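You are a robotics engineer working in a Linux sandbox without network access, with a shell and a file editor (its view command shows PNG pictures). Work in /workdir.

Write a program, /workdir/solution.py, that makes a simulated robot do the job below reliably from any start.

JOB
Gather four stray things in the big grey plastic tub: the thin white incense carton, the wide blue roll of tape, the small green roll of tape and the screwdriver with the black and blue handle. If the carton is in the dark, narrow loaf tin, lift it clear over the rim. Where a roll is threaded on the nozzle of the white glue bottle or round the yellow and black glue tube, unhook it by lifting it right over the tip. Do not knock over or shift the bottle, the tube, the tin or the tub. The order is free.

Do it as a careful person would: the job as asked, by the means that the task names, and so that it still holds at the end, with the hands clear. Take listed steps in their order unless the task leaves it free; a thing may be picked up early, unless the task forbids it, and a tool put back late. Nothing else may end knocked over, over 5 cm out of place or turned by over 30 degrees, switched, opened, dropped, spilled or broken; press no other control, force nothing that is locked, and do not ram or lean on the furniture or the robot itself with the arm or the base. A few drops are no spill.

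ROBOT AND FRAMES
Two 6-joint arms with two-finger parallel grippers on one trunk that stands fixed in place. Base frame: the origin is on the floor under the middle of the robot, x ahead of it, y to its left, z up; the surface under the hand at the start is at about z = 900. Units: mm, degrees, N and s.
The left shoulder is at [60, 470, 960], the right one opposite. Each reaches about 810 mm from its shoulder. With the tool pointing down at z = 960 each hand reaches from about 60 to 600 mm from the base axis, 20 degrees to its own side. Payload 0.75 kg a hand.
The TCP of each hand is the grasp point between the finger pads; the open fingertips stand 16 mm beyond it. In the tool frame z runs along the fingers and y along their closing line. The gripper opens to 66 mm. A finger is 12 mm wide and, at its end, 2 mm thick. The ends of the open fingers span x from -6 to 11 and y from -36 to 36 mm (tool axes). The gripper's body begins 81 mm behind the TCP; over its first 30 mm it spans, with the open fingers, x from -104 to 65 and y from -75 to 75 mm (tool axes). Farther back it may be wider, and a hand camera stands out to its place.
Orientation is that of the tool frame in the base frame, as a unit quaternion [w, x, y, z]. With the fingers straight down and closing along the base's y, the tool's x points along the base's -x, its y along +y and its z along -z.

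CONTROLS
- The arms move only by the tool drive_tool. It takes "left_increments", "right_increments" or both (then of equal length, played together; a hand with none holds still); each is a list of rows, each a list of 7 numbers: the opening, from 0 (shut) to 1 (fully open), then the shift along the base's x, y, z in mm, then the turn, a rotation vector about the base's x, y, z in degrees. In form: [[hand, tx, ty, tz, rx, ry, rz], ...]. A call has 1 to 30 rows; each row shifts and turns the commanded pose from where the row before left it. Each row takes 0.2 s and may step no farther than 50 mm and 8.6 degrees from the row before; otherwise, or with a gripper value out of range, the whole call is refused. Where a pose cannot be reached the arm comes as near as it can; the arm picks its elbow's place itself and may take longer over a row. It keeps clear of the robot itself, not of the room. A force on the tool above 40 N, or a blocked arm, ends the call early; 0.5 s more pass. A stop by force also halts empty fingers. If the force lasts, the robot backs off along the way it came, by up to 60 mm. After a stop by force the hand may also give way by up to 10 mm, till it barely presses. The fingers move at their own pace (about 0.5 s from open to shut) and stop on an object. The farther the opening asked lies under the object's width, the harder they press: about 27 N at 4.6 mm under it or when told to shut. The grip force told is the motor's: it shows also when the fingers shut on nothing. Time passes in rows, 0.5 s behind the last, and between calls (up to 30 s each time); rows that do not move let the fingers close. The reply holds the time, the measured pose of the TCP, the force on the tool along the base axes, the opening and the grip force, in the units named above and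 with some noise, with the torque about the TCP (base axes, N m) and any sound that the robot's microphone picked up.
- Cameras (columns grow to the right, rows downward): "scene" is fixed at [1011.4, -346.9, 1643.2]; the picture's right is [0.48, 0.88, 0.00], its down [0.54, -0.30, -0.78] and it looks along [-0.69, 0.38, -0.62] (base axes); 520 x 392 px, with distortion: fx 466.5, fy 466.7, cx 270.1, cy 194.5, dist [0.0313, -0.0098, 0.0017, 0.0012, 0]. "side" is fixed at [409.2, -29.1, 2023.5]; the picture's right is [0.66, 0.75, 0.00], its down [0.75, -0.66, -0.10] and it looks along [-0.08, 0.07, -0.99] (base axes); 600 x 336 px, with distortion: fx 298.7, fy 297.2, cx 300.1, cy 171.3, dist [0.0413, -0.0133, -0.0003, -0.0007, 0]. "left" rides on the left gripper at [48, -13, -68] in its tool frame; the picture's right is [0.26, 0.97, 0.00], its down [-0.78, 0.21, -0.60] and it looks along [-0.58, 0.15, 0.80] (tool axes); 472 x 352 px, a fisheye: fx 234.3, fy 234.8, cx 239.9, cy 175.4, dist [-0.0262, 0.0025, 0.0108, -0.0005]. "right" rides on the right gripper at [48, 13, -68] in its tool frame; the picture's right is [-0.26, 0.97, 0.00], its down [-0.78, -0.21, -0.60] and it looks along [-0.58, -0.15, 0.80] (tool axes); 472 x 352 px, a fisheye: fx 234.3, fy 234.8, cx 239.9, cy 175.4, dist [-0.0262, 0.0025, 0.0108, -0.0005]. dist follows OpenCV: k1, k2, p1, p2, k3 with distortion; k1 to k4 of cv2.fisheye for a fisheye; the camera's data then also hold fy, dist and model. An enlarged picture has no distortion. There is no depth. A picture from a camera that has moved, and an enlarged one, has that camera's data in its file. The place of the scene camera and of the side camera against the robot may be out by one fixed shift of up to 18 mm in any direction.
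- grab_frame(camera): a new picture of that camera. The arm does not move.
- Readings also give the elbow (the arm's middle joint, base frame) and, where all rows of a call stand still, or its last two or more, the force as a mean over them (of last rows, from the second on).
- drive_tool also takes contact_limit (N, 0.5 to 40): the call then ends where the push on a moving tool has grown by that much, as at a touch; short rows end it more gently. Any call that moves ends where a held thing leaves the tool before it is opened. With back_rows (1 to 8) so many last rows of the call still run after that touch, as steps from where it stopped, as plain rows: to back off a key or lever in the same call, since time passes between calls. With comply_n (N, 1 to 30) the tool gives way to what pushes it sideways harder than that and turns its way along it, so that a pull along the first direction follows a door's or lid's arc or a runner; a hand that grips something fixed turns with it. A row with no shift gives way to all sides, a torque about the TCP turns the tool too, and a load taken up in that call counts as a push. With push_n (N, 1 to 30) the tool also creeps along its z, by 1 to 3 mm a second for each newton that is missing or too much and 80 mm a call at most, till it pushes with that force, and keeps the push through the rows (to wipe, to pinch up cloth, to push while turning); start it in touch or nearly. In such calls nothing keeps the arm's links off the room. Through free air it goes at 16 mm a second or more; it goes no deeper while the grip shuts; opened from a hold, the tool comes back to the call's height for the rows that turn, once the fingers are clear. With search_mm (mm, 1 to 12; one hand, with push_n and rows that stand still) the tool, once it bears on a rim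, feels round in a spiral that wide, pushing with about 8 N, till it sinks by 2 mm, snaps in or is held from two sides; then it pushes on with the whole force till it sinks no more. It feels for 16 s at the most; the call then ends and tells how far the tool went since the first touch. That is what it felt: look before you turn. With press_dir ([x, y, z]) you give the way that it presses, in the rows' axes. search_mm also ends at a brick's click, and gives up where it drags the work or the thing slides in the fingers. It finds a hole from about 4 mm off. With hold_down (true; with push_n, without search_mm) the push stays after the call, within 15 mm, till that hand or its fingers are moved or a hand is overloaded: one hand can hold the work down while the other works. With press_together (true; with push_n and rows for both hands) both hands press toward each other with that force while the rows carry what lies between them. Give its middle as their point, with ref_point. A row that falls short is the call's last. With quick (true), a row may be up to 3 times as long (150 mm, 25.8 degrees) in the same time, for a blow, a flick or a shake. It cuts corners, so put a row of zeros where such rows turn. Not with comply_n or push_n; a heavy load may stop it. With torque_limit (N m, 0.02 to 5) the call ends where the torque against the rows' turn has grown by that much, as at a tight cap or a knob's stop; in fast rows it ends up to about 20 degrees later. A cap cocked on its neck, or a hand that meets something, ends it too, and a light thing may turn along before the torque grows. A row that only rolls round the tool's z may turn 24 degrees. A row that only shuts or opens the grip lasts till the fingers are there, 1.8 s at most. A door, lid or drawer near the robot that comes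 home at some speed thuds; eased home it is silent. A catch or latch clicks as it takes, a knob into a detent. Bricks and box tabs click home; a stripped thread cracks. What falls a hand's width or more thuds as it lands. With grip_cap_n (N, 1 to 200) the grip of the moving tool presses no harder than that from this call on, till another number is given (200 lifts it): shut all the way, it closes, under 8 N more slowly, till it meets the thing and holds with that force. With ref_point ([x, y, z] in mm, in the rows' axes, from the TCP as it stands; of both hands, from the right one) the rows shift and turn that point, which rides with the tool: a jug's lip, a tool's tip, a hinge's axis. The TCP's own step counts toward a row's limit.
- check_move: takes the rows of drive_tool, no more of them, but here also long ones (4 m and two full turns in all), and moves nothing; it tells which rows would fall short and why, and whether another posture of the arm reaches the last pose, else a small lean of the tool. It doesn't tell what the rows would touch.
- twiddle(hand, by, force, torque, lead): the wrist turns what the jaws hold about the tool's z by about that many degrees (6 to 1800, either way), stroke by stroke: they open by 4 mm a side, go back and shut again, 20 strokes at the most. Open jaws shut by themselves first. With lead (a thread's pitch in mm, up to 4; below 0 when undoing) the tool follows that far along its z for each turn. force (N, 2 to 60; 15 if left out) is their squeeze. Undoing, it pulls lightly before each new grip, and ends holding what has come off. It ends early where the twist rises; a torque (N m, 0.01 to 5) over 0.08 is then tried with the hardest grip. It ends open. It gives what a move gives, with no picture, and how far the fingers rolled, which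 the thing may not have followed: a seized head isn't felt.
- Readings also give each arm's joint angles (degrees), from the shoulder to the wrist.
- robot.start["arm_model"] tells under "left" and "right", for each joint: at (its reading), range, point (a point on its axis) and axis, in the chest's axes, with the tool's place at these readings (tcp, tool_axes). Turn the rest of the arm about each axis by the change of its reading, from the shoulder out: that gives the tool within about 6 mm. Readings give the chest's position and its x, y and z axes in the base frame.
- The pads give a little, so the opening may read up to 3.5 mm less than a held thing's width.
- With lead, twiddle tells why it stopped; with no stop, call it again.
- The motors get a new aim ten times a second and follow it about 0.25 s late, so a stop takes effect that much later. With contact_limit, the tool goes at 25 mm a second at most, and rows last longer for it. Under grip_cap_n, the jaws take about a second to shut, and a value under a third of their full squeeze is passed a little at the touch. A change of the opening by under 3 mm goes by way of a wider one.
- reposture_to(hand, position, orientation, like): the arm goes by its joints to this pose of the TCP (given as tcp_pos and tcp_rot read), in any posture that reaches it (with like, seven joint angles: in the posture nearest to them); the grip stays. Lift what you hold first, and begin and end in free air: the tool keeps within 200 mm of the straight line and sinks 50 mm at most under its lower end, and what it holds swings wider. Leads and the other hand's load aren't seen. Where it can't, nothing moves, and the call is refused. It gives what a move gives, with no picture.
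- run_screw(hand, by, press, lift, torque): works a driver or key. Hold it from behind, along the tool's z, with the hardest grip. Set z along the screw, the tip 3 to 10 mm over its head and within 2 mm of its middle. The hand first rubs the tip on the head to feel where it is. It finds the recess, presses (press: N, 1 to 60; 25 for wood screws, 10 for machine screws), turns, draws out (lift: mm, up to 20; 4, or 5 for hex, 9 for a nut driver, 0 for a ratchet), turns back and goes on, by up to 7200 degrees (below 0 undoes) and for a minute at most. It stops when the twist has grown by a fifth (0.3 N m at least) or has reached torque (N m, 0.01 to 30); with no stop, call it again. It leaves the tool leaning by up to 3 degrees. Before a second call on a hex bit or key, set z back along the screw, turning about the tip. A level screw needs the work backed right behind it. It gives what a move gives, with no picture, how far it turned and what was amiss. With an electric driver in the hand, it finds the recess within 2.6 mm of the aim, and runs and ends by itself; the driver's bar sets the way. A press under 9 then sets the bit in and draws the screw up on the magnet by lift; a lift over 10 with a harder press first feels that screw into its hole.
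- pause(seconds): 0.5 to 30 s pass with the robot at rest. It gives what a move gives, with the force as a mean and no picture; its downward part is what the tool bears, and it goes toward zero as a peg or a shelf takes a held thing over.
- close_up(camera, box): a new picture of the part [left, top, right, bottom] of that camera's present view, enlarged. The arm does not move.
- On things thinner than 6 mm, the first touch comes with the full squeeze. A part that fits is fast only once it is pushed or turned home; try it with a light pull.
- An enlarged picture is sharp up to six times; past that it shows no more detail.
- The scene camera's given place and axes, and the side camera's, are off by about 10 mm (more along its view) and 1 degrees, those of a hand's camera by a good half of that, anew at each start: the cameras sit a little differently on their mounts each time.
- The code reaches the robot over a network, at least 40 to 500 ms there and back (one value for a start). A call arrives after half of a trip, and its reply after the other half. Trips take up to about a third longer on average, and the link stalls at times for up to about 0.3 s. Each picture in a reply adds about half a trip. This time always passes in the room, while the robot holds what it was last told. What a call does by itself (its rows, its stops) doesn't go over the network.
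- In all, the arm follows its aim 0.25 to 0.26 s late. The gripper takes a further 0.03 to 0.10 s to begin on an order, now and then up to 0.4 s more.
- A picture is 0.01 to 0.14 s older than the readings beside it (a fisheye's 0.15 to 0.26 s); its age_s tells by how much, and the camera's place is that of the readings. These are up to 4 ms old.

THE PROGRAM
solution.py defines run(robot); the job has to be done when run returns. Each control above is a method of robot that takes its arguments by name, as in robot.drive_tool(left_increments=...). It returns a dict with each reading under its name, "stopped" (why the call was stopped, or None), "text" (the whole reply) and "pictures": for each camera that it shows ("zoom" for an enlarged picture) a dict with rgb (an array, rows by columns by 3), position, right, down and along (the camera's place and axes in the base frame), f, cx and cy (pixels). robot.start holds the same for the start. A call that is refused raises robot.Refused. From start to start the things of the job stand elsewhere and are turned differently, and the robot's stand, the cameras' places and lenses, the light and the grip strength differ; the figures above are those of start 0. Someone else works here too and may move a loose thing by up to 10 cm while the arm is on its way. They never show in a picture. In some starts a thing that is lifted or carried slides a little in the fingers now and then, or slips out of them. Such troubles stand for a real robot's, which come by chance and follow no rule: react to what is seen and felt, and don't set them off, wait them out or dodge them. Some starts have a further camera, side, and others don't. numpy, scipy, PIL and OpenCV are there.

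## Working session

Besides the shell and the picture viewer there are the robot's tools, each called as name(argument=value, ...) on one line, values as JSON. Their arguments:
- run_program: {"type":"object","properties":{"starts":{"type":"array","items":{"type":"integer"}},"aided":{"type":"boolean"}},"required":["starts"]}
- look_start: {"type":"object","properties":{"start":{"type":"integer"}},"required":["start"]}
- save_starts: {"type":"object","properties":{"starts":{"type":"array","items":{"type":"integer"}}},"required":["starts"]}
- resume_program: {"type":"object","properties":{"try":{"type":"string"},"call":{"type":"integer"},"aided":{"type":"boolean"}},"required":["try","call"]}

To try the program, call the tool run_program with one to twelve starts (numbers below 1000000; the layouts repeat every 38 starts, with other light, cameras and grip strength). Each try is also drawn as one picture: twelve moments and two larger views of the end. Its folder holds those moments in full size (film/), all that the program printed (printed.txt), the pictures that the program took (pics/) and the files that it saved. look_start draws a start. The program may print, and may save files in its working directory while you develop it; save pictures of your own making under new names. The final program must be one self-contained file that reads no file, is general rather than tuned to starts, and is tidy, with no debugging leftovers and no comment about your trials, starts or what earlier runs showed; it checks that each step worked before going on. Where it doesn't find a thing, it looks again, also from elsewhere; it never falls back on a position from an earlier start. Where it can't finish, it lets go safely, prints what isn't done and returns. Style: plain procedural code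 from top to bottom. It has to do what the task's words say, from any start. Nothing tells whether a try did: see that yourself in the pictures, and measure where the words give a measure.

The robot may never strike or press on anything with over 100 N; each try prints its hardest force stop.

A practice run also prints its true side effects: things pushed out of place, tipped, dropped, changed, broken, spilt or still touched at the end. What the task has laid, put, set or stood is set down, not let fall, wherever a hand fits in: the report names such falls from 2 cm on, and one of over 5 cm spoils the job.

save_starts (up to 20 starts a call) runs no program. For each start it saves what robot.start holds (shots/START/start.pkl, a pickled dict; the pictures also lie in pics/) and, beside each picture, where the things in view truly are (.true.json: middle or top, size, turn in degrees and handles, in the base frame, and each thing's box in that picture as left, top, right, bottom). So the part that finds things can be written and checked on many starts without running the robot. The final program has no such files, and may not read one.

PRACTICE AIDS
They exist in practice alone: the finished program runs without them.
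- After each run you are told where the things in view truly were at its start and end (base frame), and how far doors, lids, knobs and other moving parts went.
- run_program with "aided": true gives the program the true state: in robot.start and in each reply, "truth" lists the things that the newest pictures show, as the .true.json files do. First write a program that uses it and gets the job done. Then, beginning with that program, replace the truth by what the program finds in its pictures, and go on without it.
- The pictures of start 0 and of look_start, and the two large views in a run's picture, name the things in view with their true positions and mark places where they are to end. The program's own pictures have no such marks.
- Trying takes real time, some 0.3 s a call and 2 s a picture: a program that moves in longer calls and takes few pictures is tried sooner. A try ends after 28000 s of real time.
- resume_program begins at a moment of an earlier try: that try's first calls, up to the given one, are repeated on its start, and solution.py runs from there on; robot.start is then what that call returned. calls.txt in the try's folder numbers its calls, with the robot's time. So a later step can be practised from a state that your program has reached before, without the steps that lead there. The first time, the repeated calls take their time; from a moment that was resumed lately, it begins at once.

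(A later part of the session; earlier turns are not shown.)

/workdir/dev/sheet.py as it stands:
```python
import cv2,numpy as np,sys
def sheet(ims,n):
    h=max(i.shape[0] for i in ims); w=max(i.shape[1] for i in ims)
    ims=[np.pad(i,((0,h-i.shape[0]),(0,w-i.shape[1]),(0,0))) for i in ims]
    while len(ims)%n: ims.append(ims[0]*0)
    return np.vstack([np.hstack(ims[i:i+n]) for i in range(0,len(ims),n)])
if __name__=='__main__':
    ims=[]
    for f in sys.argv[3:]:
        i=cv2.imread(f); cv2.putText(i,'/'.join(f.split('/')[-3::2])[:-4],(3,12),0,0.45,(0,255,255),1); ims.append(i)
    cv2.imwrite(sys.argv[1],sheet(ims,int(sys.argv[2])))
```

run_program(starts=[0,9], aided=true)

```text
start 0: the program ran to its end; ended at 514 s after 358 calls; force stops 0; side effects: none; picture: runs/005_start0/film.png
truly, at the start (base frame, mm): incense box middle [349.0, 139.0, 911.0], turned -87.0 degrees; scrap tub middle [380.0, -100.0, 945.0], turned -90.0 degrees; insulating tape middle [454.0, -334.0, 1030.0], turned -115.0 degrees; masking tape middle [340.0, -357.0, 912.0], turned -90.0 degrees; bit screwdriver middle [572.0, 353.0, 914.0], turned 108.0 degrees; contact glue tube middle [330.0, -340.0, 975.0], turned -90.0 degrees; glue bottle middle [454.0, -334.0, 987.0], turned -115.0 degrees; loaf tin middle [365.0, 140.0, 935.0], turned 3.0 degrees; 13 amp fuse middle [527.0, -212.0, 903.0], turned -10.0 degrees; small heating element middle [655.0, 515.0, 934.0], turned 80.0 degrees
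truly, at the end (base frame, mm): incense box middle [349.0, 139.0, 911.0], turned -87.0 degrees; scrap tub middle [380.0, -100.0, 945.0], turned -90.0 degrees; insulating tape middle [454.0, -334.0, 1030.0], turned -115.0 degrees; masking tape middle [340.0, -357.0, 912.0], turned -90.0 degrees; bit screwdriver middle [572.0, 353.0, 914.0], turned 108.0 degrees; contact glue tube middle [330.0, -340.0, 975.0], turned -90.0 degrees; glue bottle middle [454.0, -334.0, 987.0], turned -115.0 degrees; loaf tin middle [365.0, 140.0, 935.0], turned 3.0 degrees
truly, parts that move: top tool drawer slides from 0 (shut) to 420 (open) mm: 0 at the start, 0 to 0 on the way, 0 at the end; meter dial turns from 0 (shut) to 165 (open) degrees: 0 at the start, 0 to 0 on the way, 0 at the end; driver chuck turns from 0 (shut) to 360 (open) degrees: -0 at the start, -0 to -0 on the way, -0 at the end; direction switch slides from -4 (shut) to 4 (open) mm: -0 at the start, -0 to -0 on the way, -0 at the end; driver trigger slides from 0 (shut) to 8 (open) mm: -0 at the start, -0 to -0 on the way, -0 at the end
0.7   0.55 -0.1 ] [-13.3, 6.6, -25.0]  
t=391.1 l [ 17.41   1.96  63.48   0.    96.1  -73.1 ] [-0.31 -0.06 -0.48  0.6   0.7  -0.4 ] [1.4, -2.2, 8.1]  
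t=393.5 l [ 23.64  -9.76  61.74  -0.    92.39 -54.83] [-0.64  1.66  0.26  1.    0.71 -0.47] [0.1, 1.3, -9.3]  
t=396.6 l [ 17.11 -11.34  80.75  -0.   103.89 -26.34] [-0.11  1.24 -0.25  0.3  -0.19 -0.36] [9.6, -3.3, 5.7]  
t=401.2 l [ 27.57 -35.3   96.36   0.    96.19 -78.44] [-0.97  1.   -0.66  0.8   0.81 -0.76] [8.3, -2.0, 13.8]  
t=403.8 l [ 50.61 -19.33  90.03   0.    82.69 -57.21] [-0.11 -0.47  0.67  0.5   0.61 -0.19] [-6.2, 9.0, -11.4]  
t=413.9 l [ 23.   -20.33  89.63  -0.    94.09  66.37] [ 0.6   0.63  0.57 -0.6   0.01 -0.07] [1.1, -1.2, -6.0]  
t=417.3 l [ 16.3   -1.31  56.3    0.   102.68  84.28] [ 0.4   0.21  0.1  -0.5   0.52 -0.08] [-15.7, 3.9, -20.4]  
t=421.9 l [24.44 -5.91 81.14  0.   68.08 31.04] [-0.04  1.41  0.16 -0.3  -0.08  0.46] [16.7, -6.7, 11.8]  
t=426.0 l [ 18.56 -18.24  85.11  -0.    88.31 -12.25] [-0.36  1.14 -0.21  0.4  -0.21 -0.15] [12.5, -4.7, 10.8]  
t=430.2 l [ 10.63  15.48  39.61  -0.   113.02  -2.55] [-0.03 -0.48  1.29  0.   -0.52 -0.25] [-22.8, 3.5, -22.8]  
t=436.8 l [ 22.22   8.24  53.77   0.   116.68 -84.42] [-0.72  2.06 -0.57  0.8   0.42  0.12] [21.8, -8.9, 16.6]  
t=446.2 l [ 8.59 -3.36 81.32  0.   70.46 29.38] [ 0.11  1.36  0.28 -0.    0.24 -0.18] [18.4, -3.9, 10.9]  
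t=450.8 l [ 13.43 -13.12  88.49  -0.    64.92  83.19] [ 0.07  1.62 -0.39 -0.6   0.68  0.21] [15.5, -2.4, 10.8]  
t=453.6 l [ 11.36 -13.36  67.44   0.    88.28  57.09] [ 0.14  1.26  0.56 -0.4   0.02  0.11] [2.1, -2.2, -5.1]  
t=456.1 l [ 9.27 -9.53 86.38  0.   73.96 48.84] [ 0.33 -0.67  0.22 -0.3  -0.06  0.56] [1.7, -1.9, 9.3]  
t=460.1 l [ 31.21   9.7   51.     0.   117.9   55.16] [-0.11 -0.2   0.7  -0.4  -0.2  -0.26] [-17.1, 12.3, -18.3]  
t=466.8 l [ 26.34 -13.24  82.18  -0.    98.96 -28.69] [-0.24  1.34 -0.48  0.4   0.44 -0.21] [12.1, -8.1, 12.5]  
t=476.2 l [ 44.97  -9.11  82.52  -0.   109.23  85.83] [ 0.43  0.01 -0.02 -0.6   0.17  0.07] [-2.7, 3.5, -1.5]  
t=488.7 l [ 30.72  14.02  43.21  -0.   116.57 -73.41] [-0.12  0.58 -0.71  0.6   0.93  0.41] [-19.7, 10.7, -23.5]  
t=498.5 l [ 19.96   4.39  62.07  -0.   111.99  47.65] [ 0.24  1.81 -0.57 -0.3   0.21  0.05] [20.5, -6.6, 15.0]  
t=507.8 l [ 18.85   4.1   65.67  -0.    73.22 -64.86] [-0.05  1.6  -0.47  0.7   0.68 -0.04] [12.6, -5.9, 9.9]  
t=513.8 l [ -0.   -31.27  91.41  -0.   109.86  -0.  ] [ 0.5   0.87 -0.71  0.    0.04  0.2 ] [9.1, -2.1, 11.3]

start 9: the program ran to its end; ended at 482 s after 358 calls; force stops 0; side effects: none; picture: runs/005_start9/film.png
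truly, at the start (base frame, mm): incense box middle [449.0, 195.0, 911.0], turned -90.0 degrees; scrap tub middle [480.0, -50.0, 945.0], turned -90.0 degrees; insulating tape middle [542.0, -278.0, 1030.0], turned 92.0 degrees; masking tape middle [440.0, -307.0, 912.0], turned -90.0 degrees; bit screwdriver middle [672.0, 403.0, 914.0], turned 108.0 degrees; contact glue tube middle [430.0, -290.0, 975.0], turned -90.0 degrees; glue bottle middle [542.0, -278.0, 987.0], turned 91.0 degrees; loaf tin middle [465.0, 195.0, 935.0], turned 0.0 degrees; flat bit middle [647.0, -403.0, 903.0], turned -50.0 degrees
truly, at the end (base frame, mm): incense box middle [449.0, 195.0, 911.0], turned -90.0 degrees; scrap tub middle [480.0, -50.0, 945.0], turned -90.0 degrees; insulating tape middle [542.0, -278.0, 1030.0], turned 92.0 degrees; masking tape middle [440.0, -307.0, 912.0], turned -90.0 degrees; bit screwdriver middle [672.0, 403.0, 914.0], turned 108.0 degrees; contact glue tube middle [430.0, -290.0, 975.0], turned -90.0 degrees; glue bottle middle [542.0, -278.0, 987.0], turned 91.0 degrees; loaf tin middle [465.0, 195.0, 935.0], turned 0.0 degrees
truly, parts that move: top tool drawer slides from 0 (shut) to 420 (open) mm: 0 at the start, 0 to 0 on the way, 0 at the end; meter dial turns from 0 (shut) to 165 (open) degrees: 0 at the start, 0 to 0 on the way, 0 at the end; direction switch slides from -4 (shut) to 4 (open) mm: -0 at the start, -0 to -0 on the way, -0 at the end; driver trigger slides from 0 (shut) to 8 (open) mm: -0 at the start, -0 to -0 on the way, -0 at the end; driver chuck turns from 0 (shut) to 360 (open) degrees: -0 at the start, -0 to -0 on the way, -0 at the end; battery release button turns from 0 (shut) to 14 (open) degrees: -0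 at the start, -0 to -0 on the way, -0 at the end
 -4.17  1.5   3.35 -0.5 ] [-9.7, 4.6, -16.5]  
t=363.8 l [ 17.41   1.96  63.48   0.    96.1  -73.1 ] [-1.01  1.04 -2.78  1.4   3.   -0.8 ] [0.3, -1.1, 6.7]  
t=366.0 l [ 23.64  -9.76  61.74  -0.    92.39 -54.83] [-1.74  2.46 -2.34  1.9   2.51 -1.17] [9.6, -1.9, 7.6]  
t=368.8 l [ 17.11 -11.34  80.75  -0.   103.89 -26.34] [-1.11  1.64 -1.35  1.1   1.01 -1.26] [12.9, -4.9, 8.8]  
t=373.3 l [ 27.57 -35.3   96.36   0.    96.19 -78.44] [-2.37  1.7  -2.06  1.4   2.41 -1.56] [7.5, -2.2, 10.0]  
t=375.7 l [ 50.61 -19.33  90.03   0.    82.69 -57.21] [-1.11 -0.07 -0.83  1.2   2.31 -1.29] [-4.4, 8.1, -8.3]  
t=385.5 l [ 23.   -20.33  89.63  -0.    94.09  66.37] [-0.5   0.53 -0.03  0.1   0.01 -0.87] [4.1, -1.4, -1.9]  
t=388.8 l [ 16.3   -1.31  56.3    0.   102.68  84.28] [-0.2  -0.19 -0.3  -0.3   0.32 -0.58] [-13.0, 1.9, -16.7]  
t=393.2 l [24.44 -5.91 81.14  0.   68.08 31.04] [-1.14  1.21 -0.04  1.1   0.22 -0.84] [14.8, -5.7, 10.0]  
t=397.1 l [ 18.56 -18.24  85.11  -0.    88.31 -12.25] [-1.56  1.34 -1.11  1.8   0.79 -1.25] [11.8, -4.8, 8.2]  
t=401.1 l [ 10.63  15.48  39.61  -0.   113.02  -2.55] [-0.83  0.32 -1.11  1.2   0.98 -0.85] [-20.0, 3.6, -19.5]  
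t=407.6 l [ 22.22   8.24  53.77   0.   116.68 -84.42] [-1.12  3.16 -2.97  1.    2.72 -0.38] [19.9, -6.5, 13.8]  
t=416.6 l [ 8.59 -3.36 81.32  0.   70.46 29.38] [-0.99  1.36 -0.12  1.4   0.24 -1.88] [17.0, -3.1, 9.1]  
t=421.1 l [ 13.43 -13.12  88.49  -0.    64.92  83.19] [-0.63  1.02 -0.19 -0.1   0.18 -0.79] [14.1, -2.6, 8.3]  
t=423.7 l [ 11.36 -13.36  67.44   0.    88.28  57.09] [-0.86  0.96  0.56  0.6  -0.58 -0.49] [3.0, -1.7, -6.2]  
t=425.9 l [ 9.27 -9.53 86.38  0.   73.96 48.84] [-0.77 -0.97  0.12  0.9   0.04 -0.94] [-0.4, -1.3, 6.5]  
t=429.8 l [ 31.21   9.7   51.     0.   117.9   55.16] [-0.71 -0.8   0.5   0.2  -0.4  -0.76] [-14.2, 9.8, -16.4]  
t=436.2 l [ 26.34 -13.24  82.18  -0.    98.96 -28.69] [-1.44  1.64 -1.48  1.5   1.74 -1.11] [12.8, -5.5, 10.9]  
t=445.4 l [ 44.97  -9.11  82.52  -0.   109.23  85.83] [-0.17 -0.79 -0.42 -0.5   0.27 -0.43] [-1.8, 2.9, -0.9]  
t=457.6 l [ 30.72  14.02  43.21  -0.   116.57 -73.41] [-0.62  2.28 -4.51  1.2   4.03  0.11] [-17.2, 8.3, -18.8]  
t=467.4 l [ 19.96   4.39  62.07  -0.   111.99  47.65] [-0.36  1.31 -0.57  0.3   0.01 -0.45] [12.1, -4.4, 6.8]  
t=476.5 l [ 18.85   4.1   65.67  -0.    73.22 -64.86] [-0.75  1.5  -2.67  1.3   3.18 -0.64] [0.0, -0.2, 4.6]  
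t=482.3 l [ -0.   -31.27  91.41  -0.   109.86  -0.  ] [-2.3   1.17 -1.51  1.7   0.64 -1.9 ] [8.3, -1.7, 9.3]
```

```bash
cd /workdir; ls runs; head -104 runs/005_start0/printed.txt | cut -c1-140; echo; head -56 runs/005_start9/printed.txt | cut -c1-140; grep -c REACH runs/005_start*/printed.txt
```

```text
003_start0
004_start0
005_start0
005_start9
t=3.8 r [45.6   4.   74.81 -9.45 73.25 16.09] [-0.4   1.3  -0.31  1.35  0.65 -0.69] [12.7, 14.2, 10.0]  
t=4.8 r [48.6   7.   77.81 -6.45 76.25 19.09] [-0.4  -1.    0.39  0.65 -0.65 -0.79] [1.5, -0.6, 4.6]  
t=6.1 r [49.1   7.   77.81 -6.45 76.25 19.09] [-0.5  -0.8   0.49  0.85 -0.35 -0.59] [-1.7, -3.5, 0.9]  
t=7.3 r [49.6   7.   77.81 -6.45 76.25 19.09] [-0.5  -0.7   0.49  0.85 -0.35 -0.39] [2.3, 1.6, 5.3]  
t=8.5 r [50.6   7.   77.81 -6.45 76.25 19.09] [-0.5  -0.7   0.49  0.85 -0.35 -0.39] [2.9, 1.6, 6.7]  
t=9.8 r [51.6   7.   77.81 -6.45 76.25 19.09] [-0.5  -0.7   0.49  0.95 -0.35 -0.49] [-3.3, -5.2, -1.2]  
t=11.0 r [51.1   7.   77.81 -6.45 76.25 19.09] [-0.2  -0.7   0.59  0.95 -0.35 -0.89] [-1.2, -0.8, 2.4]  
t=12.2 r [50.6   7.   77.81 -6.45 76.25 19.09] [-0.2  -0.7   0.59  1.05 -0.35 -0.59] [-0.2, -0.1, 2.2]  
t=13.4 r [50.1   7.   77.81 -6.45 76.25 19.09] [-0.4  -0.7   0.59  1.05 -0.35 -0.99] [1.2, 2.9, 5.5]  
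t=14.6 r [49.6   7.   77.81 -6.45 76.25 19.09] [-0.3  -0.7   0.69  0.85 -0.35 -0.99] [-3.1, -2.6, -1.0]  
t=15.9 r [49.1   7.   77.81 -6.45 76.25 19.09] [-0.2  -0.6   0.59  0.95 -0.05 -0.69] [-6.3, -5.7, -3.8]  
t=17.1 r [48.6   7.   77.81 -6.45 76.25 19.09] [-0.2  -0.6   0.79  0.85 -0.35 -0.79] [4.0, 4.9, 7.8]  
t=18.3 r [47.6   7.   77.81 -6.45 76.25 19.09] [-0.4  -0.7   0.89  0.85 -0.25 -0.89] [-4.7, -6.5, -3.8]  
t=19.5 r [46.6   7.   77.81 -6.45 76.25 19.09] [-0.4  -0.7   0.79  1.05 -0.25 -0.79] [-4.6, -4.2, -2.7]  
t=20.8 r [47.1   7.   77.81 -6.45 76.25 19.09] [-0.6  -0.6   0.79  0.95 -0.25 -0.79] [-3.2, -3.8, -0.8]  
t=22.0 r [47.6   7.   77.81 -6.45 76.25 19.09] [-0.6  -0.6   0.79  0.85 -0.25 -0.79] [-2.1, -3.5, -1.1]  
t=23.2 r [48.1   7.   77.81 -6.45 76.25 19.09] [-0.7  -0.6   0.79  1.05 -0.25 -0.79] [-1.1, -2.3, 1.1]  
t=24.4 r [48.6   7.   77.81 -6.45 76.25 19.09] [-0.5  -0.6   0.79  0.85 -0.25 -0.59] [2.1, 0.3, 4.1]  

t=25.6 r [48.6   6.5  77.81 -6.45 76.25 19.09] [-0.5  -0.1   0.79  0.85  0.05 -0.59] [-5.2, -8.0, -9.0]  
t=26.8 r [48.6   6.   77.81 -6.45 76.25 19.09] [-0.5   0.4   0.69  0.85  0.05 -0.79] [1.5, 0.7, -1.9]  
t=28.0 r [48.6   5.   77.81 -6.45 76.25 19.09] [-0.5   1.2   0.69  1.05  0.05 -0.79] [3.8, 6.4, -2.2]  
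t=29.2 r [48.6   4.   77.81 -6.45 76.25 19.09] [-0.5   1.2   0.69  1.05  0.05 -0.79] [0.9, 1.2, -6.2]  
t=30.5 r [48.6   4.5  77.81 -6.45 76.25 19.09] [-0.5   0.6   0.69  1.05 -0.25 -0.79] [4.4, 4.9, -0.5]  
t=31.7 r [48.6   5.   77.81 -6.45 76.25 19.09] [-0.5   0.1   0.69  1.05 -0.15 -0.79] [2.1, 3.2, 0.8]  
t=32.9 r [48.6   5.5  77.81 -6.45 76.25 19.09] [-0.5  -0.4   0.69  0.95 -0.25 -0.79] [1.9, 0.0, 2.5]  
t=34.1 r [48.6   6.   77.81 -6.45 76.25 19.09] [-0.5  -0.9   0.69  1.05 -0.25 -0.79] [-3.7, -4.2, -1.0]  
t=35.3 r [48.6   6.5  77.81 -6.45 76.25 19.09] [-0.5  -1.    0.69  1.05 -0.25 -0.89] [-6.2, -5.9, -2.9]  
t=36.5 r [48.6   7.   77.81 -6.45 76.25 19.09] [-0.5  -1.    0.69  1.05 -0.15 -0.89] [-4.0, -4.3, -0.6]  
t=37.8 r [48.6   8.   77.81 -6.45 76.25 19.09] [-0.5  -1.1   0.69  1.05 -0.25 -0.89] [-1.5, -3.8, 1.3]  
t=39.0 r [48.6   9.   77.81 -6.45 76.25 19.09] [-0.5  -1.    0.69  1.05 -0.25 -0.89] [-3.4, -3.9, 0.8]  
t=40.2 r [48.6   8.5  77.81 -6.45 76.25 19.09] [-0.5  -0.5   0.69  0.95 -0.25 -0.89] [1.8, 1.5, 3.5]  
t=41.4 r [48.6   8.   77.81 -6.45 76.25 19.09] [-0.5   0.    0.69  0.95 -0.25 -0.89] [4.4, 4.8, 3.6]  
t=42.7 r [48.6   7.5  77.81 -6.45 76.25 19.09] [-0.5   0.5   0.79  0.85 -0.25 -0.89] [5.0, 4.4, 0.1]  
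t=43.9 r [48.6   7.   77.81 -6.45 76.25 19.09] [-0.5   1.    0.79  0.95 -0.25 -0.79] [9.5, 11.7, 3.2]  

t=45.1 r [48.6   7.   77.31 -6.45 76.25 19.09] [-0.5   1.    1.09  1.15 -0.15 -0.89] [6.7, 8.4, 0.9]  
t=46.3 r [48.6   7.   76.81 -6.45 76.25 19.09] [-0.5   0.9   1.29  1.05 -0.15 -0.89] [0.8, -0.4, -7.7]  
t=47.5 r [48.6   7.   75.81 -6.45 76.25 19.09] [-0.5   0.9   0.89  0.95 -0.05 -0.89] [-1.3, -1.5, -8.9]  
t=48.7 r [48.6   7.   74.81 -6.45 76.25 19.09] [-0.5   0.9   0.99  0.95 -0.05 -0.89] [-0.2, -0.7, -7.0]  
t=50.0 r [48.6   7.   75.31 -6.45 76.25 19.09] [-0.5   0.8   0.49  0.95 -0.05 -0.89] [2.1, 2.5, -3.3]  
t=51.2 r [48.6   7.   75.81 -6.45 76.25 19.09] [-0.5   0.8   0.19  0.95 -0.05 -0.89] [8.7, 9.4, 4.6]  
t=52.4 r [48.6   7.   76.31 -6.45 76.25 19.09] [-0.5   0.8   0.49  0.95 -0.25 -0.89] [7.5, 7.6, 3.4]  
t=53.6 r [48.6   7.   76.81 -6.45 76.25 19.09] [-0.5   0.8   0.49  0.85 -0.25 -0.79] [12.6, 12.6, 7.0]  
t=54.8 r [48.6   7.   77.31 -6.45 76.25 19.09] [-0.5   0.7   0.49  0.85 -0.25 -0.79] [11.2, 11.9, 6.3]  
t=56.1 r [48.6   7.   77.81 -6.45 76.25 19.09] [-0.5   0.7   0.59  0.85 -0.25 -0.79] [12.0, 13.0, 6.9]  
t=57.3 r [48.6   7.   78.81 -6.45 76.25 19.09] [-0.5   0.7   0.19  1.05 -0.25 -0.79] [9.5, 11.3, 5.9]  
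t=58.5 r [48.6   7.   79.81 -6.45 76.25 19.09] [-0.4   0.7   0.39  0.85 -0.25 -0.69] [10.3, 10.6, 6.1]  
t=59.8 r [48.6   7.   79.31 -6.45 76.25 19.09] [-0.4   0.6   0.89  0.85 -0.25 -0.79] [1.7, 1.8, -4.2]  
t=61.0 r [48.6   7.   78.81 -6.45 76.25 19.09] [-0.4   0.6   0.89  0.85 -0.05 -0.79] [-3.2, -2.9, -9.4]  
t=62.3 r [48.6   7.   78.31 -6.45 76.25 19.09] [-0.4   0.6   0.89  0.95 -0.05 -0.79] [-4.1, -3.6, -9.1]  
t=63.5 r [48.6   7.   77.81 -6.45 76.25 19.09] [-0.5   0.6   0.89  1.05 -0.05 -0.79] [-3.8, -3.2, -9.3]  

t=64.7 r [48.6   7.   77.81 -5.95 76.25 19.09] [-0.5   0.5   0.79  0.55  0.05 -0.79] [-2.7, -3.0, -7.8]  
t=65.9 r [48.6   7.   77.81 -5.45 76.25 19.09] [-0.5   0.5   0.69  0.45 -0.05 -0.69] [4.7, 3.6, 0.5]  
t=67.1 r [48.6   7.   77.81 -4.45 76.25 19.09] [-0.4   0.5   0.79  0.75 -0.25 -0.59] [9.7, 11.8, 7.5]  
t=68.3 r [48.6   7.   77.81 -3.45 76.25 19.09] [-0.4   0.5   0.79  0.55 -0.25 -0.49] [5.0, 3.8, -0.8]  
t=69.6 r [48.6   7.   77.81 -3.95 76.25 19.09] [-0.4   0.5   0.79  1.15 -0.25 -0.49] [4.6, 7.1, 0.6]  
t=70.8 r [48.6   7.   77.81 -4.45 76.25 19.09] [-0.5   0.4   0.79  1.15  0.05 -0.49] [-1.7, -1.8, -6.8]  
t=72.0 r [48.6   7.   77.81 -4.95 76.25 19.09] [-0.5   0.4   0.79  1.05  0.05 -0.49] [7.1, 8.2, 4.3]  
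t=73.2 r [48.6   7.   77.81 -5.45 76.25 19.09] [-0.5   0.4   0.79  1.25 -0.05 -0.49] [6.0, 7.9, 4.1]  
t=74.5 r [48.6   7.   77.81 -5.95 76.25 19.09] [-0.5   0.4   0.79  0.65 -0.05 -0.49] [-0.8, -1.9, -6.2]  
t=75.7 r [48.6   7.   77.81 -6.45 76.25 19.09] [-0.5   0.4   0.69  1.15 -0.05 -0.49] [-2.7, -3.2, -6.0]  
t=77.0 r [48.6   7.   77.81 -7.45 76.25 19.09] [-0.5   0.3   0.69  1.25 -0.05 -0.49] [-3.1, -2.9, -6.2]  
t=78.1 r [48.6   7.   77.81 -8.45 76.25 19.09] [-0.5   0.3   0.59  0.95 -0.05 -0.59] [-0.4, 0.5, -4.1]  
t=79.4 r [48.6   7.   77.81 -7.95 76.25 19.09] [-0.5   0.3   0.59  0.85 -0.05 -0.59] [1.9, 2.2, -1.8]  
t=80.6 r [48.6   7.   77.81 -7.45 76.25 19.09] [-0.5   0.3   0.59  0.95 -0.05 -0.99] [3.6, 5.6, 1.9]  
t=81.8 r [48.6   7.   77.81 -6.95 76.25 19.09] [-0.5   0.3   0.59  0.85 -0.05 -0.99] [2.4, 3.0, 0.4]  
t=83.1 r [48.6   7.   77.81 -6.45 76.25 19.09] [-0.5   0.3   0.59  0.65 -0.15 -0.99] [3.3, 2.9, 0.5]  

t=84.3 r [48.6   7.   77.81 -6.45 76.75 19.09] [-0.5   0.3   0.59  1.05 -0.45 -0.99] [0.5, 1.6, -3.6]  
t=85.6 r [48.6   7.   77.81 -6.45 77.25 19.09] [-0.5   0.2   0.59  0.95 -0.65 -0.99] [4.4, 4.0, -0.2]  
t=87.0 r [48.6   7.   77.81 -6.45 78.25 19.09] [-0.5   0.2   0.59  0.95 -0.35 -0.79] [0.0, -1.1, -4.4]  
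t=88.3 r [48.6   7.   77.81 -6.45 79.25 19.09] [-0.5   0.2   0.59  0.75 -0.35 -0.79] [3.1, 2.7, -1.2]  
t=89.5 r [48.6   7.   77.81 -6.45 78.75 19.09] [-0.5   0.2   0.59  0.75 -0.15 -0.79] [4.7, 6.3, 4.1]  
t=90.7 r [48.6   7.   77.81 -6.45 78.25 19.09] [-0.5   0.2   0.59  0.75  0.05 -0.79] [4.7, 4.3, 3.6]  
t=92.0 r [48.6   7.   77.81 -6.45 77.75 19.09] [-0.5   0.2   0.59  0.75  0.45 -0.79] [-2.5, -2.9, -3.6]  
t=93.2 r [48.6   7.   77.81 -6.45 77.25 19.09] [-0.5   0.2   0.59  0.75  0.35 -0.79] [1.1, 1.8, 0.5]  
t=94.5 r [48.6   7.   77.81 -6.45 76.75 19.09] [-0.5   0.2   0.59  0.75  0.15 -0.79] [3.4, 4.2, 2.1]  
t=95.7 r [48.6   7.   77.81 -6.45 76.25 19.09] [-0.5   0.2   0.59  0.75  0.45 -0.79] [-3.1, -3.6, -4.2]  
t=96.9 r [48.6   7.   77.81 -6.45 75.25 19.09] [-0.5   0.2   0.49  0.85  0.15 -0.69] [4.1, 4.9, 3.2]  
t=98.2 r [48.6   7.   77.81 -6.45 74.25 19.09] [-0.5   0.2   0.49  0.85  0.35 -0.69] [1.6, 1.4, 1.0]  
t=99.4 r [48.6   7.   77.81 -6.45 74.75 19.09] [-0.5   0.1   0.59  0.85 -0.35 -0.69] [8.0, 8.8, 7.8]  
t=100.7 r [48.6   7.   77.81 -6.45 75.25 19.09] [-0.5   0.1   0.59  0.95 -0.35 -0.69] [-1.8, -2.8, -3.7]  
t=101.9 r [48.6   7.   77.81 -6.45 75.75 19.09] [-0.5   0.1   0.59  0.75 -0.55 -0.69] [4.0, 3.3, 0.9]  
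t=103.1 r [48.6   7.   77.81 -6.45 76.25 19.09] [-0.5   0.1   0.59  0.95 -0.05 -0.69] [-0.9, -1.8, -4.8]  

t=104.3 r [48.6   7.   77.81 -6.45 76.25 19.59] [-0.5   0.1   0.59  0.75 -0.05 -0.79] [0.2, -1.1, -2.6]  
t=105.6 r [48.6   7.   77.81 -6.45 76.25 20.09] [-0.5   0.1   0.59  0.95 -0.05 -0.99] [-3.9, -3.8, -7.1]  
t=106.8 r [48.6   7.   77.81 -6.45 76.25 21.09] [-0.5   0.1   0.49  0.95  0.15 -1.19] [-4.3, -4.4, -7.1]  
t=108.0 r [48.6   7.   77.81 -6.45 76.25 22.09] [-0.5   0.1   0.49  0.85  0.05 -0.99] [2.8, 2.6, 1.3]  
t=109.3 r [48.6   7.   77.81 -6.45 76.25 21.59] [-0.5   0.1   0.49  0.85  0.05 -0.79] [3.5, 4.5, 3.3]  
t=110.5 r [48.6   7.   77.81 -6.45 76.25 21.09] [-0.5   0.1   0.49  0.85  0.05 -0.69] [3.2, 4.7, 3.8]  
t=111.7 r [48.6   7.   77.81 -6.45 76.25 20.59] [-0.5   0.1   0.49  0.85  0.05 -0.49] [3.8, 4.9, 3.4]  
t=113.0 r [48.6   7.   77.81 -6.45 76.25 20.09] [-0.5   0.1   0.59  0.85 -0.05 -0.69] [3.8, 5.2, 4.9]  
t=114.2 r [48.6   7.   77.81 -6.45 76.25 19.59] [-0.5   0.1   0.59  0.85 -0.05 -0.59] [3.9, 4.5, 4.0]  
t=115.4 r [48.6   7.   77.81 -6.45 76.25 19.09] [-0.5   0.    0.59  0.85 -0.05 -0.69] [3.5, 3.8, 4.1]  
t=116.6 r [48.6   7.   77.81 -6.45 76.25 18.09] [-0.5   0.    0.59  1.05 -0.05 -0.69] [3.2, 6.1, 4.0]  
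t=117.8 r [48.6   7.   77.81 -6.45 76.25 17.09] [-0.5   0.    0.59  0.85 -0.15 -0.69] [3.8, 3.5, 3.3]  
t=119.0 r [48.6   7.   77.81 -6.45 76.25 17.59] [-0.5   0.    0.69  0.95 -0.15 -0.89] [0.1, 0.7, -0.3]  
t=120.3 r [48.6   7.   77.81 -6.45 76.25 18.09] [-0.5   0.    0.69  0.85 -0.15 -0.89] [3.6, 2.4, 1.7]  
t=121.5 r [48.6   7.   77.81 -6.45 76.25 18.59] [-0.5   0.    0.69  0.95 -0.15 -0.99] [0.2, 0.4, -1.6]  
t=122.7 r [48.6   7.   77.81 -6.45 76.25 19.09] [-0.5   0.    0.59  1.05 -0.15 -1.29] [-1.7, -0.5, -1.8]  


t=3.8 r [45.6   4.   74.81 -9.45 73.25 16.09] [ 0.   -0.5   1.09  0.05  0.15  0.11] [-8.8, -9.8, -8.0]  
t=4.7 r [48.6   7.   77.81 -6.45 76.25 19.09] [ 0.   -0.5   0.19 -0.55 -0.45  0.21] [1.7, 0.7, 3.8]  
t=5.8 r [49.1   7.   77.81 -6.45 76.25 19.09] [ 0.1  -0.4   0.39 -0.45 -0.45  0.31] [0.7, -0.1, 4.8]  
t=6.8 r [49.6   7.   77.81 -6.45 76.25 19.09] [ 0.1  -0.4   0.79 -0.45 -0.45  0.41] [-1.8, -3.4, -0.1]  
t=7.8 r [50.6   7.   77.81 -6.45 76.25 19.09] [ 0.1  -0.3   0.69 -0.45 -0.45  0.31] [-3.8, -7.1, -2.5]  
t=8.9 r [51.6   7.   77.81 -6.45 76.25 19.09] [ 0.1  -0.3   0.69 -0.45 -0.35  0.31] [0.0, 0.9, 4.1]  
t=9.9 r [51.1   7.   77.81 -6.45 76.25 19.09] [ 0.3  -0.3   0.69 -0.45 -0.35  0.01] [-4.9, -5.2, -3.4]  
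t=11.0 r [50.6   7.   77.81 -6.45 76.25 19.09] [ 0.3  -0.3   0.69 -0.45 -0.45  0.01] [2.1, 3.8, 7.4]  
t=12.0 r [50.1   7.   77.81 -6.45 76.25 19.09] [ 0.4  -0.3   0.79 -0.45 -0.35  0.01] [-0.2, 1.2, 3.1]  
t=13.1 r [49.6   7.   77.81 -6.45 76.25 19.09] [ 0.4  -0.3   0.79 -0.45 -0.35  0.21] [-4.6, -2.5, -1.2]  
t=14.1 r [49.1   7.   77.81 -6.45 76.25 19.09] [ 0.4  -0.3   0.79 -0.45 -0.35  0.21] [-1.5, 0.6, 2.7]  
t=15.1 r [48.6   7.   77.81 -6.45 76.25 19.09] [ 0.4  -0.3   0.79 -0.45 -0.35  0.21] [-2.1, -0.5, 2.9]  
t=16.2 r [47.6   7.   77.81 -6.45 76.25 19.09] [ 0.4  -0.3   0.79 -0.35 -0.35  0.21] [-3.0, -2.1, 0.1]  
t=17.2 r [46.6   7.   77.81 -6.45 76.25 19.09] [ 0.3  -0.3   0.79 -0.35 -0.45  0.11] [-1.8, 0.6, 2.1]  
t=18.2 r [47.1   7.   77.81 -6.45 76.25 19.09] [-0.1  -0.3   0.79 -0.25 -0.45  0.11] [-0.6, -1.2, 1.9]  
t=19.3 r [47.6   7.   77.81 -6.45 76.25 19.09] [ 0.1  -0.3   0.79 -0.25 -0.45  0.31] [-1.7, -4.4, 0.7]  
t=20.4 r [48.1   7.   77.81 -6.45 76.25 19.09] [ 0.   -0.2   0.79 -0.25 -0.45  0.31] [-0.7, -1.4, 1.5]  
t=21.4 r [48.6   7.   77.81 -6.45 76.25 19.09] [ 0.   -0.2   0.79 -0.25 -0.45  0.21] [-3.5, -4.7, -1.3]  

t=22.4 r [48.6   6.5  77.81 -6.45 76.25 19.09] [ 0.1   0.3   0.79 -0.05 -0.45  0.11] [1.6, 2.3, 2.3]  
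t=23.5 r [48.6   6.   77.81 -6.45 76.25 19.09] [ 0.2   0.8   0.79 -0.45 -0.45  0.21] [5.3, 4.1, 2.4]  
t=24.5 r [48.6   5.   77.81 -6.45 76.25 19.09] [ 0.2   1.3   0.79 -0.35 -0.35  0.21] [9.3, 10.6, 4.0]  
t=25.6 r [48.6   4.   77.81 -6.45 76.25 19.09] [ 0.2   1.4   0.79 -0.15 -0.35  0.21] [6.1, 8.4, 0.7]  
t=26.6 r [48.6   4.5  77.81 -6.45 76.25 19.09] [ 0.2   0.9   0.79 -0.35 -0.35  0.21] [2.6, 3.2, -0.9]  
t=27.6 r [48.6   5.   77.81 -6.45 76.25 19.09] [ 0.2   0.3   0.79 -0.35 -0.45  0.21] [-4.1, -4.2, -5.5]  
t=28.7 r [48.6   5.5  77.81 -6.45 76.25 19.09] [ 0.2  -0.1   0.79 -0.35 -0.45  0.21] [1.5, 0.8, 4.2]  
t=29.8 r [48.6   6.   77.81 -6.45 76.25 19.09] [ 0.2  -0.6   0.79 -0.35 -0.45  0.21] [-0.7, -1.1, 4.2]  
t=30.8 r [48.6   6.5  77.81 -6.45 76.25 19.09] [ 0.2  -0.4   0.79 -0.35 -0.55  0.21] [-4.3, -5.2, -0.8]  
t=31.8 r [48.6   7.   77.81 -6.45 76.25 19.09] [ 0.2  -0.4   0.79 -0.35 -0.55  0.21] [-6.6, -8.2, -4.6]  
t=32.9 r [48.6   8.   77.81 -6.45 76.25 19.09] [ 0.2  -0.3   0.79 -0.35 -0.35  0.21] [-5.8, -8.0, -4.3]  
t=33.9 r [48.6   9.   77.81 -6.45 76.25 19.09] [ 0.2  -0.6   0.79 -0.35 -0.45  0.21] [-2.0, -2.3, 2.1]  
t=35.0 r [48.6   8.5  77.81 -6.45 76.25 19.09] [ 0.2   0.    0.79 -0.35 -0.45  0.21] [-4.5, -5.0, -3.2]  
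t=36.0 r [48.6   8.   77.81 -6.45 76.25 19.09] [ 0.2   0.5   0.79 -0.35 -0.45  0.21] [2.8, 4.1, 1.2]  
t=37.1 r [48.6   7.5  77.81 -6.45 76.25 19.09] [ 0.2   1.    0.79 -0.25 -0.35  0.21] [1.0, 1.1, -2.1]  
t=38.1 r [48.6   7.   77.81 -6.45 76.25 19.09] [ 0.2   1.4   0.79 -0.15 -0.45  0.21] [4.3, 5.4, -2.4]  

t=39.2 r [48.6   7.   77.31 -6.45 76.25 19.09] [ 0.2   1.4   1.19 -0.35 -0.35  0.21] [2.8, 2.2, -3.8]  
t=40.2 r [48.6   7.   76.81 -6.45 76.25 19.09] [ 0.2   1.4   1.29 -0.15 -0.35  0.21] [0.0, 0.6, -4.9]  
t=41.2 r [48.6   7.   75.81 -6.45 76.25 19.09] [ 0.2   1.3   1.39 -0.35 -0.35  0.21] [1.5, 1.6, -6.0]  
t=42.3 r [48.6   7.   74.81 -6.45 76.25 19.09] [ 0.2   1.3   1.19 -0.15 -0.35  0.21] [0.6, 0.6, -5.9]  
t=43.3 r [48.6   7.   75.31 -6.45 76.25 19.09] [ 0.2   1.3   0.69 -0.15 -0.45  0.21] [9.3, 10.4, 4.2]  
t=44.4 r [48.6   7.   75.81 -6.45 76.25 19.09] [ 0.2   1.3   0.59 -0.35 -0.55  0.21] [9.0, 11.5, 3.6]  
t=45.4 r [48.6   7.   76.31 -6.45 76.25 19.09] [ 0.2   1.2   0.29 -0.25 -0.45  0.21] [10.4, 11.9, 4.5]  
t=46.5 r [48.6   7.   76.81 -6.45 76.25 19.09] [ 0.2   1.2   0.79 -0.25 -0.55  0.21] [11.8, 14.2, 6.6]  
t=47.5 r [48.6   7.   77.31 -6.45 76.25 19.09] [ 0.1   1.2   0.39 -0.15 -0.45  0.21] [4.3, 5.9, -1.0]  
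t=48.5 r [48.6   7.   77.81 -6.45 76.25 19.09] [ 0.1   1.2   0.49 -0.15 -0.45  0.21] [10.1, 12.9, 5.8]  
t=49.6 r [48.6   7.   78.81 -6.45 76.25 19.09] [ 0.1   1.1   0.39 -0.15 -0.45  0.21] [10.5, 12.8, 5.3]  
t=50.6 r [48.6   7.   79.81 -6.45 76.25 19.09] [ 0.1   1.1   0.49 -0.15 -0.35  0.21] [10.5, 11.6, 6.7]  
t=51.7 r [48.6   7.   79.31 -6.45 76.25 19.09] [ 0.1   1.1   0.99 -0.35 -0.35  0.21] [6.2, 4.6, -0.2]  
t=52.7 r [48.6   7.   78.81 -6.45 76.25 19.09] [ 0.1   1.1   1.39 -0.35 -0.45  0.21] [-0.5, 0.2, -6.5]  
t=53.8 r [48.6   7.   78.31 -6.45 76.25 19.09] [ 0.1   1.1   0.89 -0.15 -0.25  0.21] [-2.5, -2.3, -6.5]  
t=54.8 r [48.6   7.   77.81 -6.45 76.25 19.09] [ 0.1   1.    1.09 -0.35 -0.35  0.31] [4.0, 2.4, -1.7]  

t=55.8 r [48.6   7.   77.81 -5.95 76.25 19.09] [ 0.1   1.    0.99 -0.25 -0.35  0.31] [-2.1, -1.9, -7.3]  
t=56.9 r [48.6   7.   77.81 -5.45 76.25 19.09] [ 0.2   1.    0.99 -0.75 -0.35  0.41] [3.4, 2.3, -1.1]  
t=57.9 r [48.6   7.   77.81 -4.45 76.25 19.09] [ 0.2   1.    0.99 -0.65 -0.55  0.11] [5.0, 4.3, -0.7]  
runs/005_start0/printed.txt:0
runs/005_start9/printed.txt:0
```

```bash
cd /workdir; ls runs/005_start0/pics/*.png | wc -l; python3 dev/sheet.py view/a.png 4 $(ls runs/005_start0/pics/*right.png | sed -n '2p;100p;104p;108p;112p;116p;120p;124p') $(ls runs/005_start0/pics/*left.png | sed -n '2p;6p;10p;14p;18p;22p;26p;30p')
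```

```text
173
```

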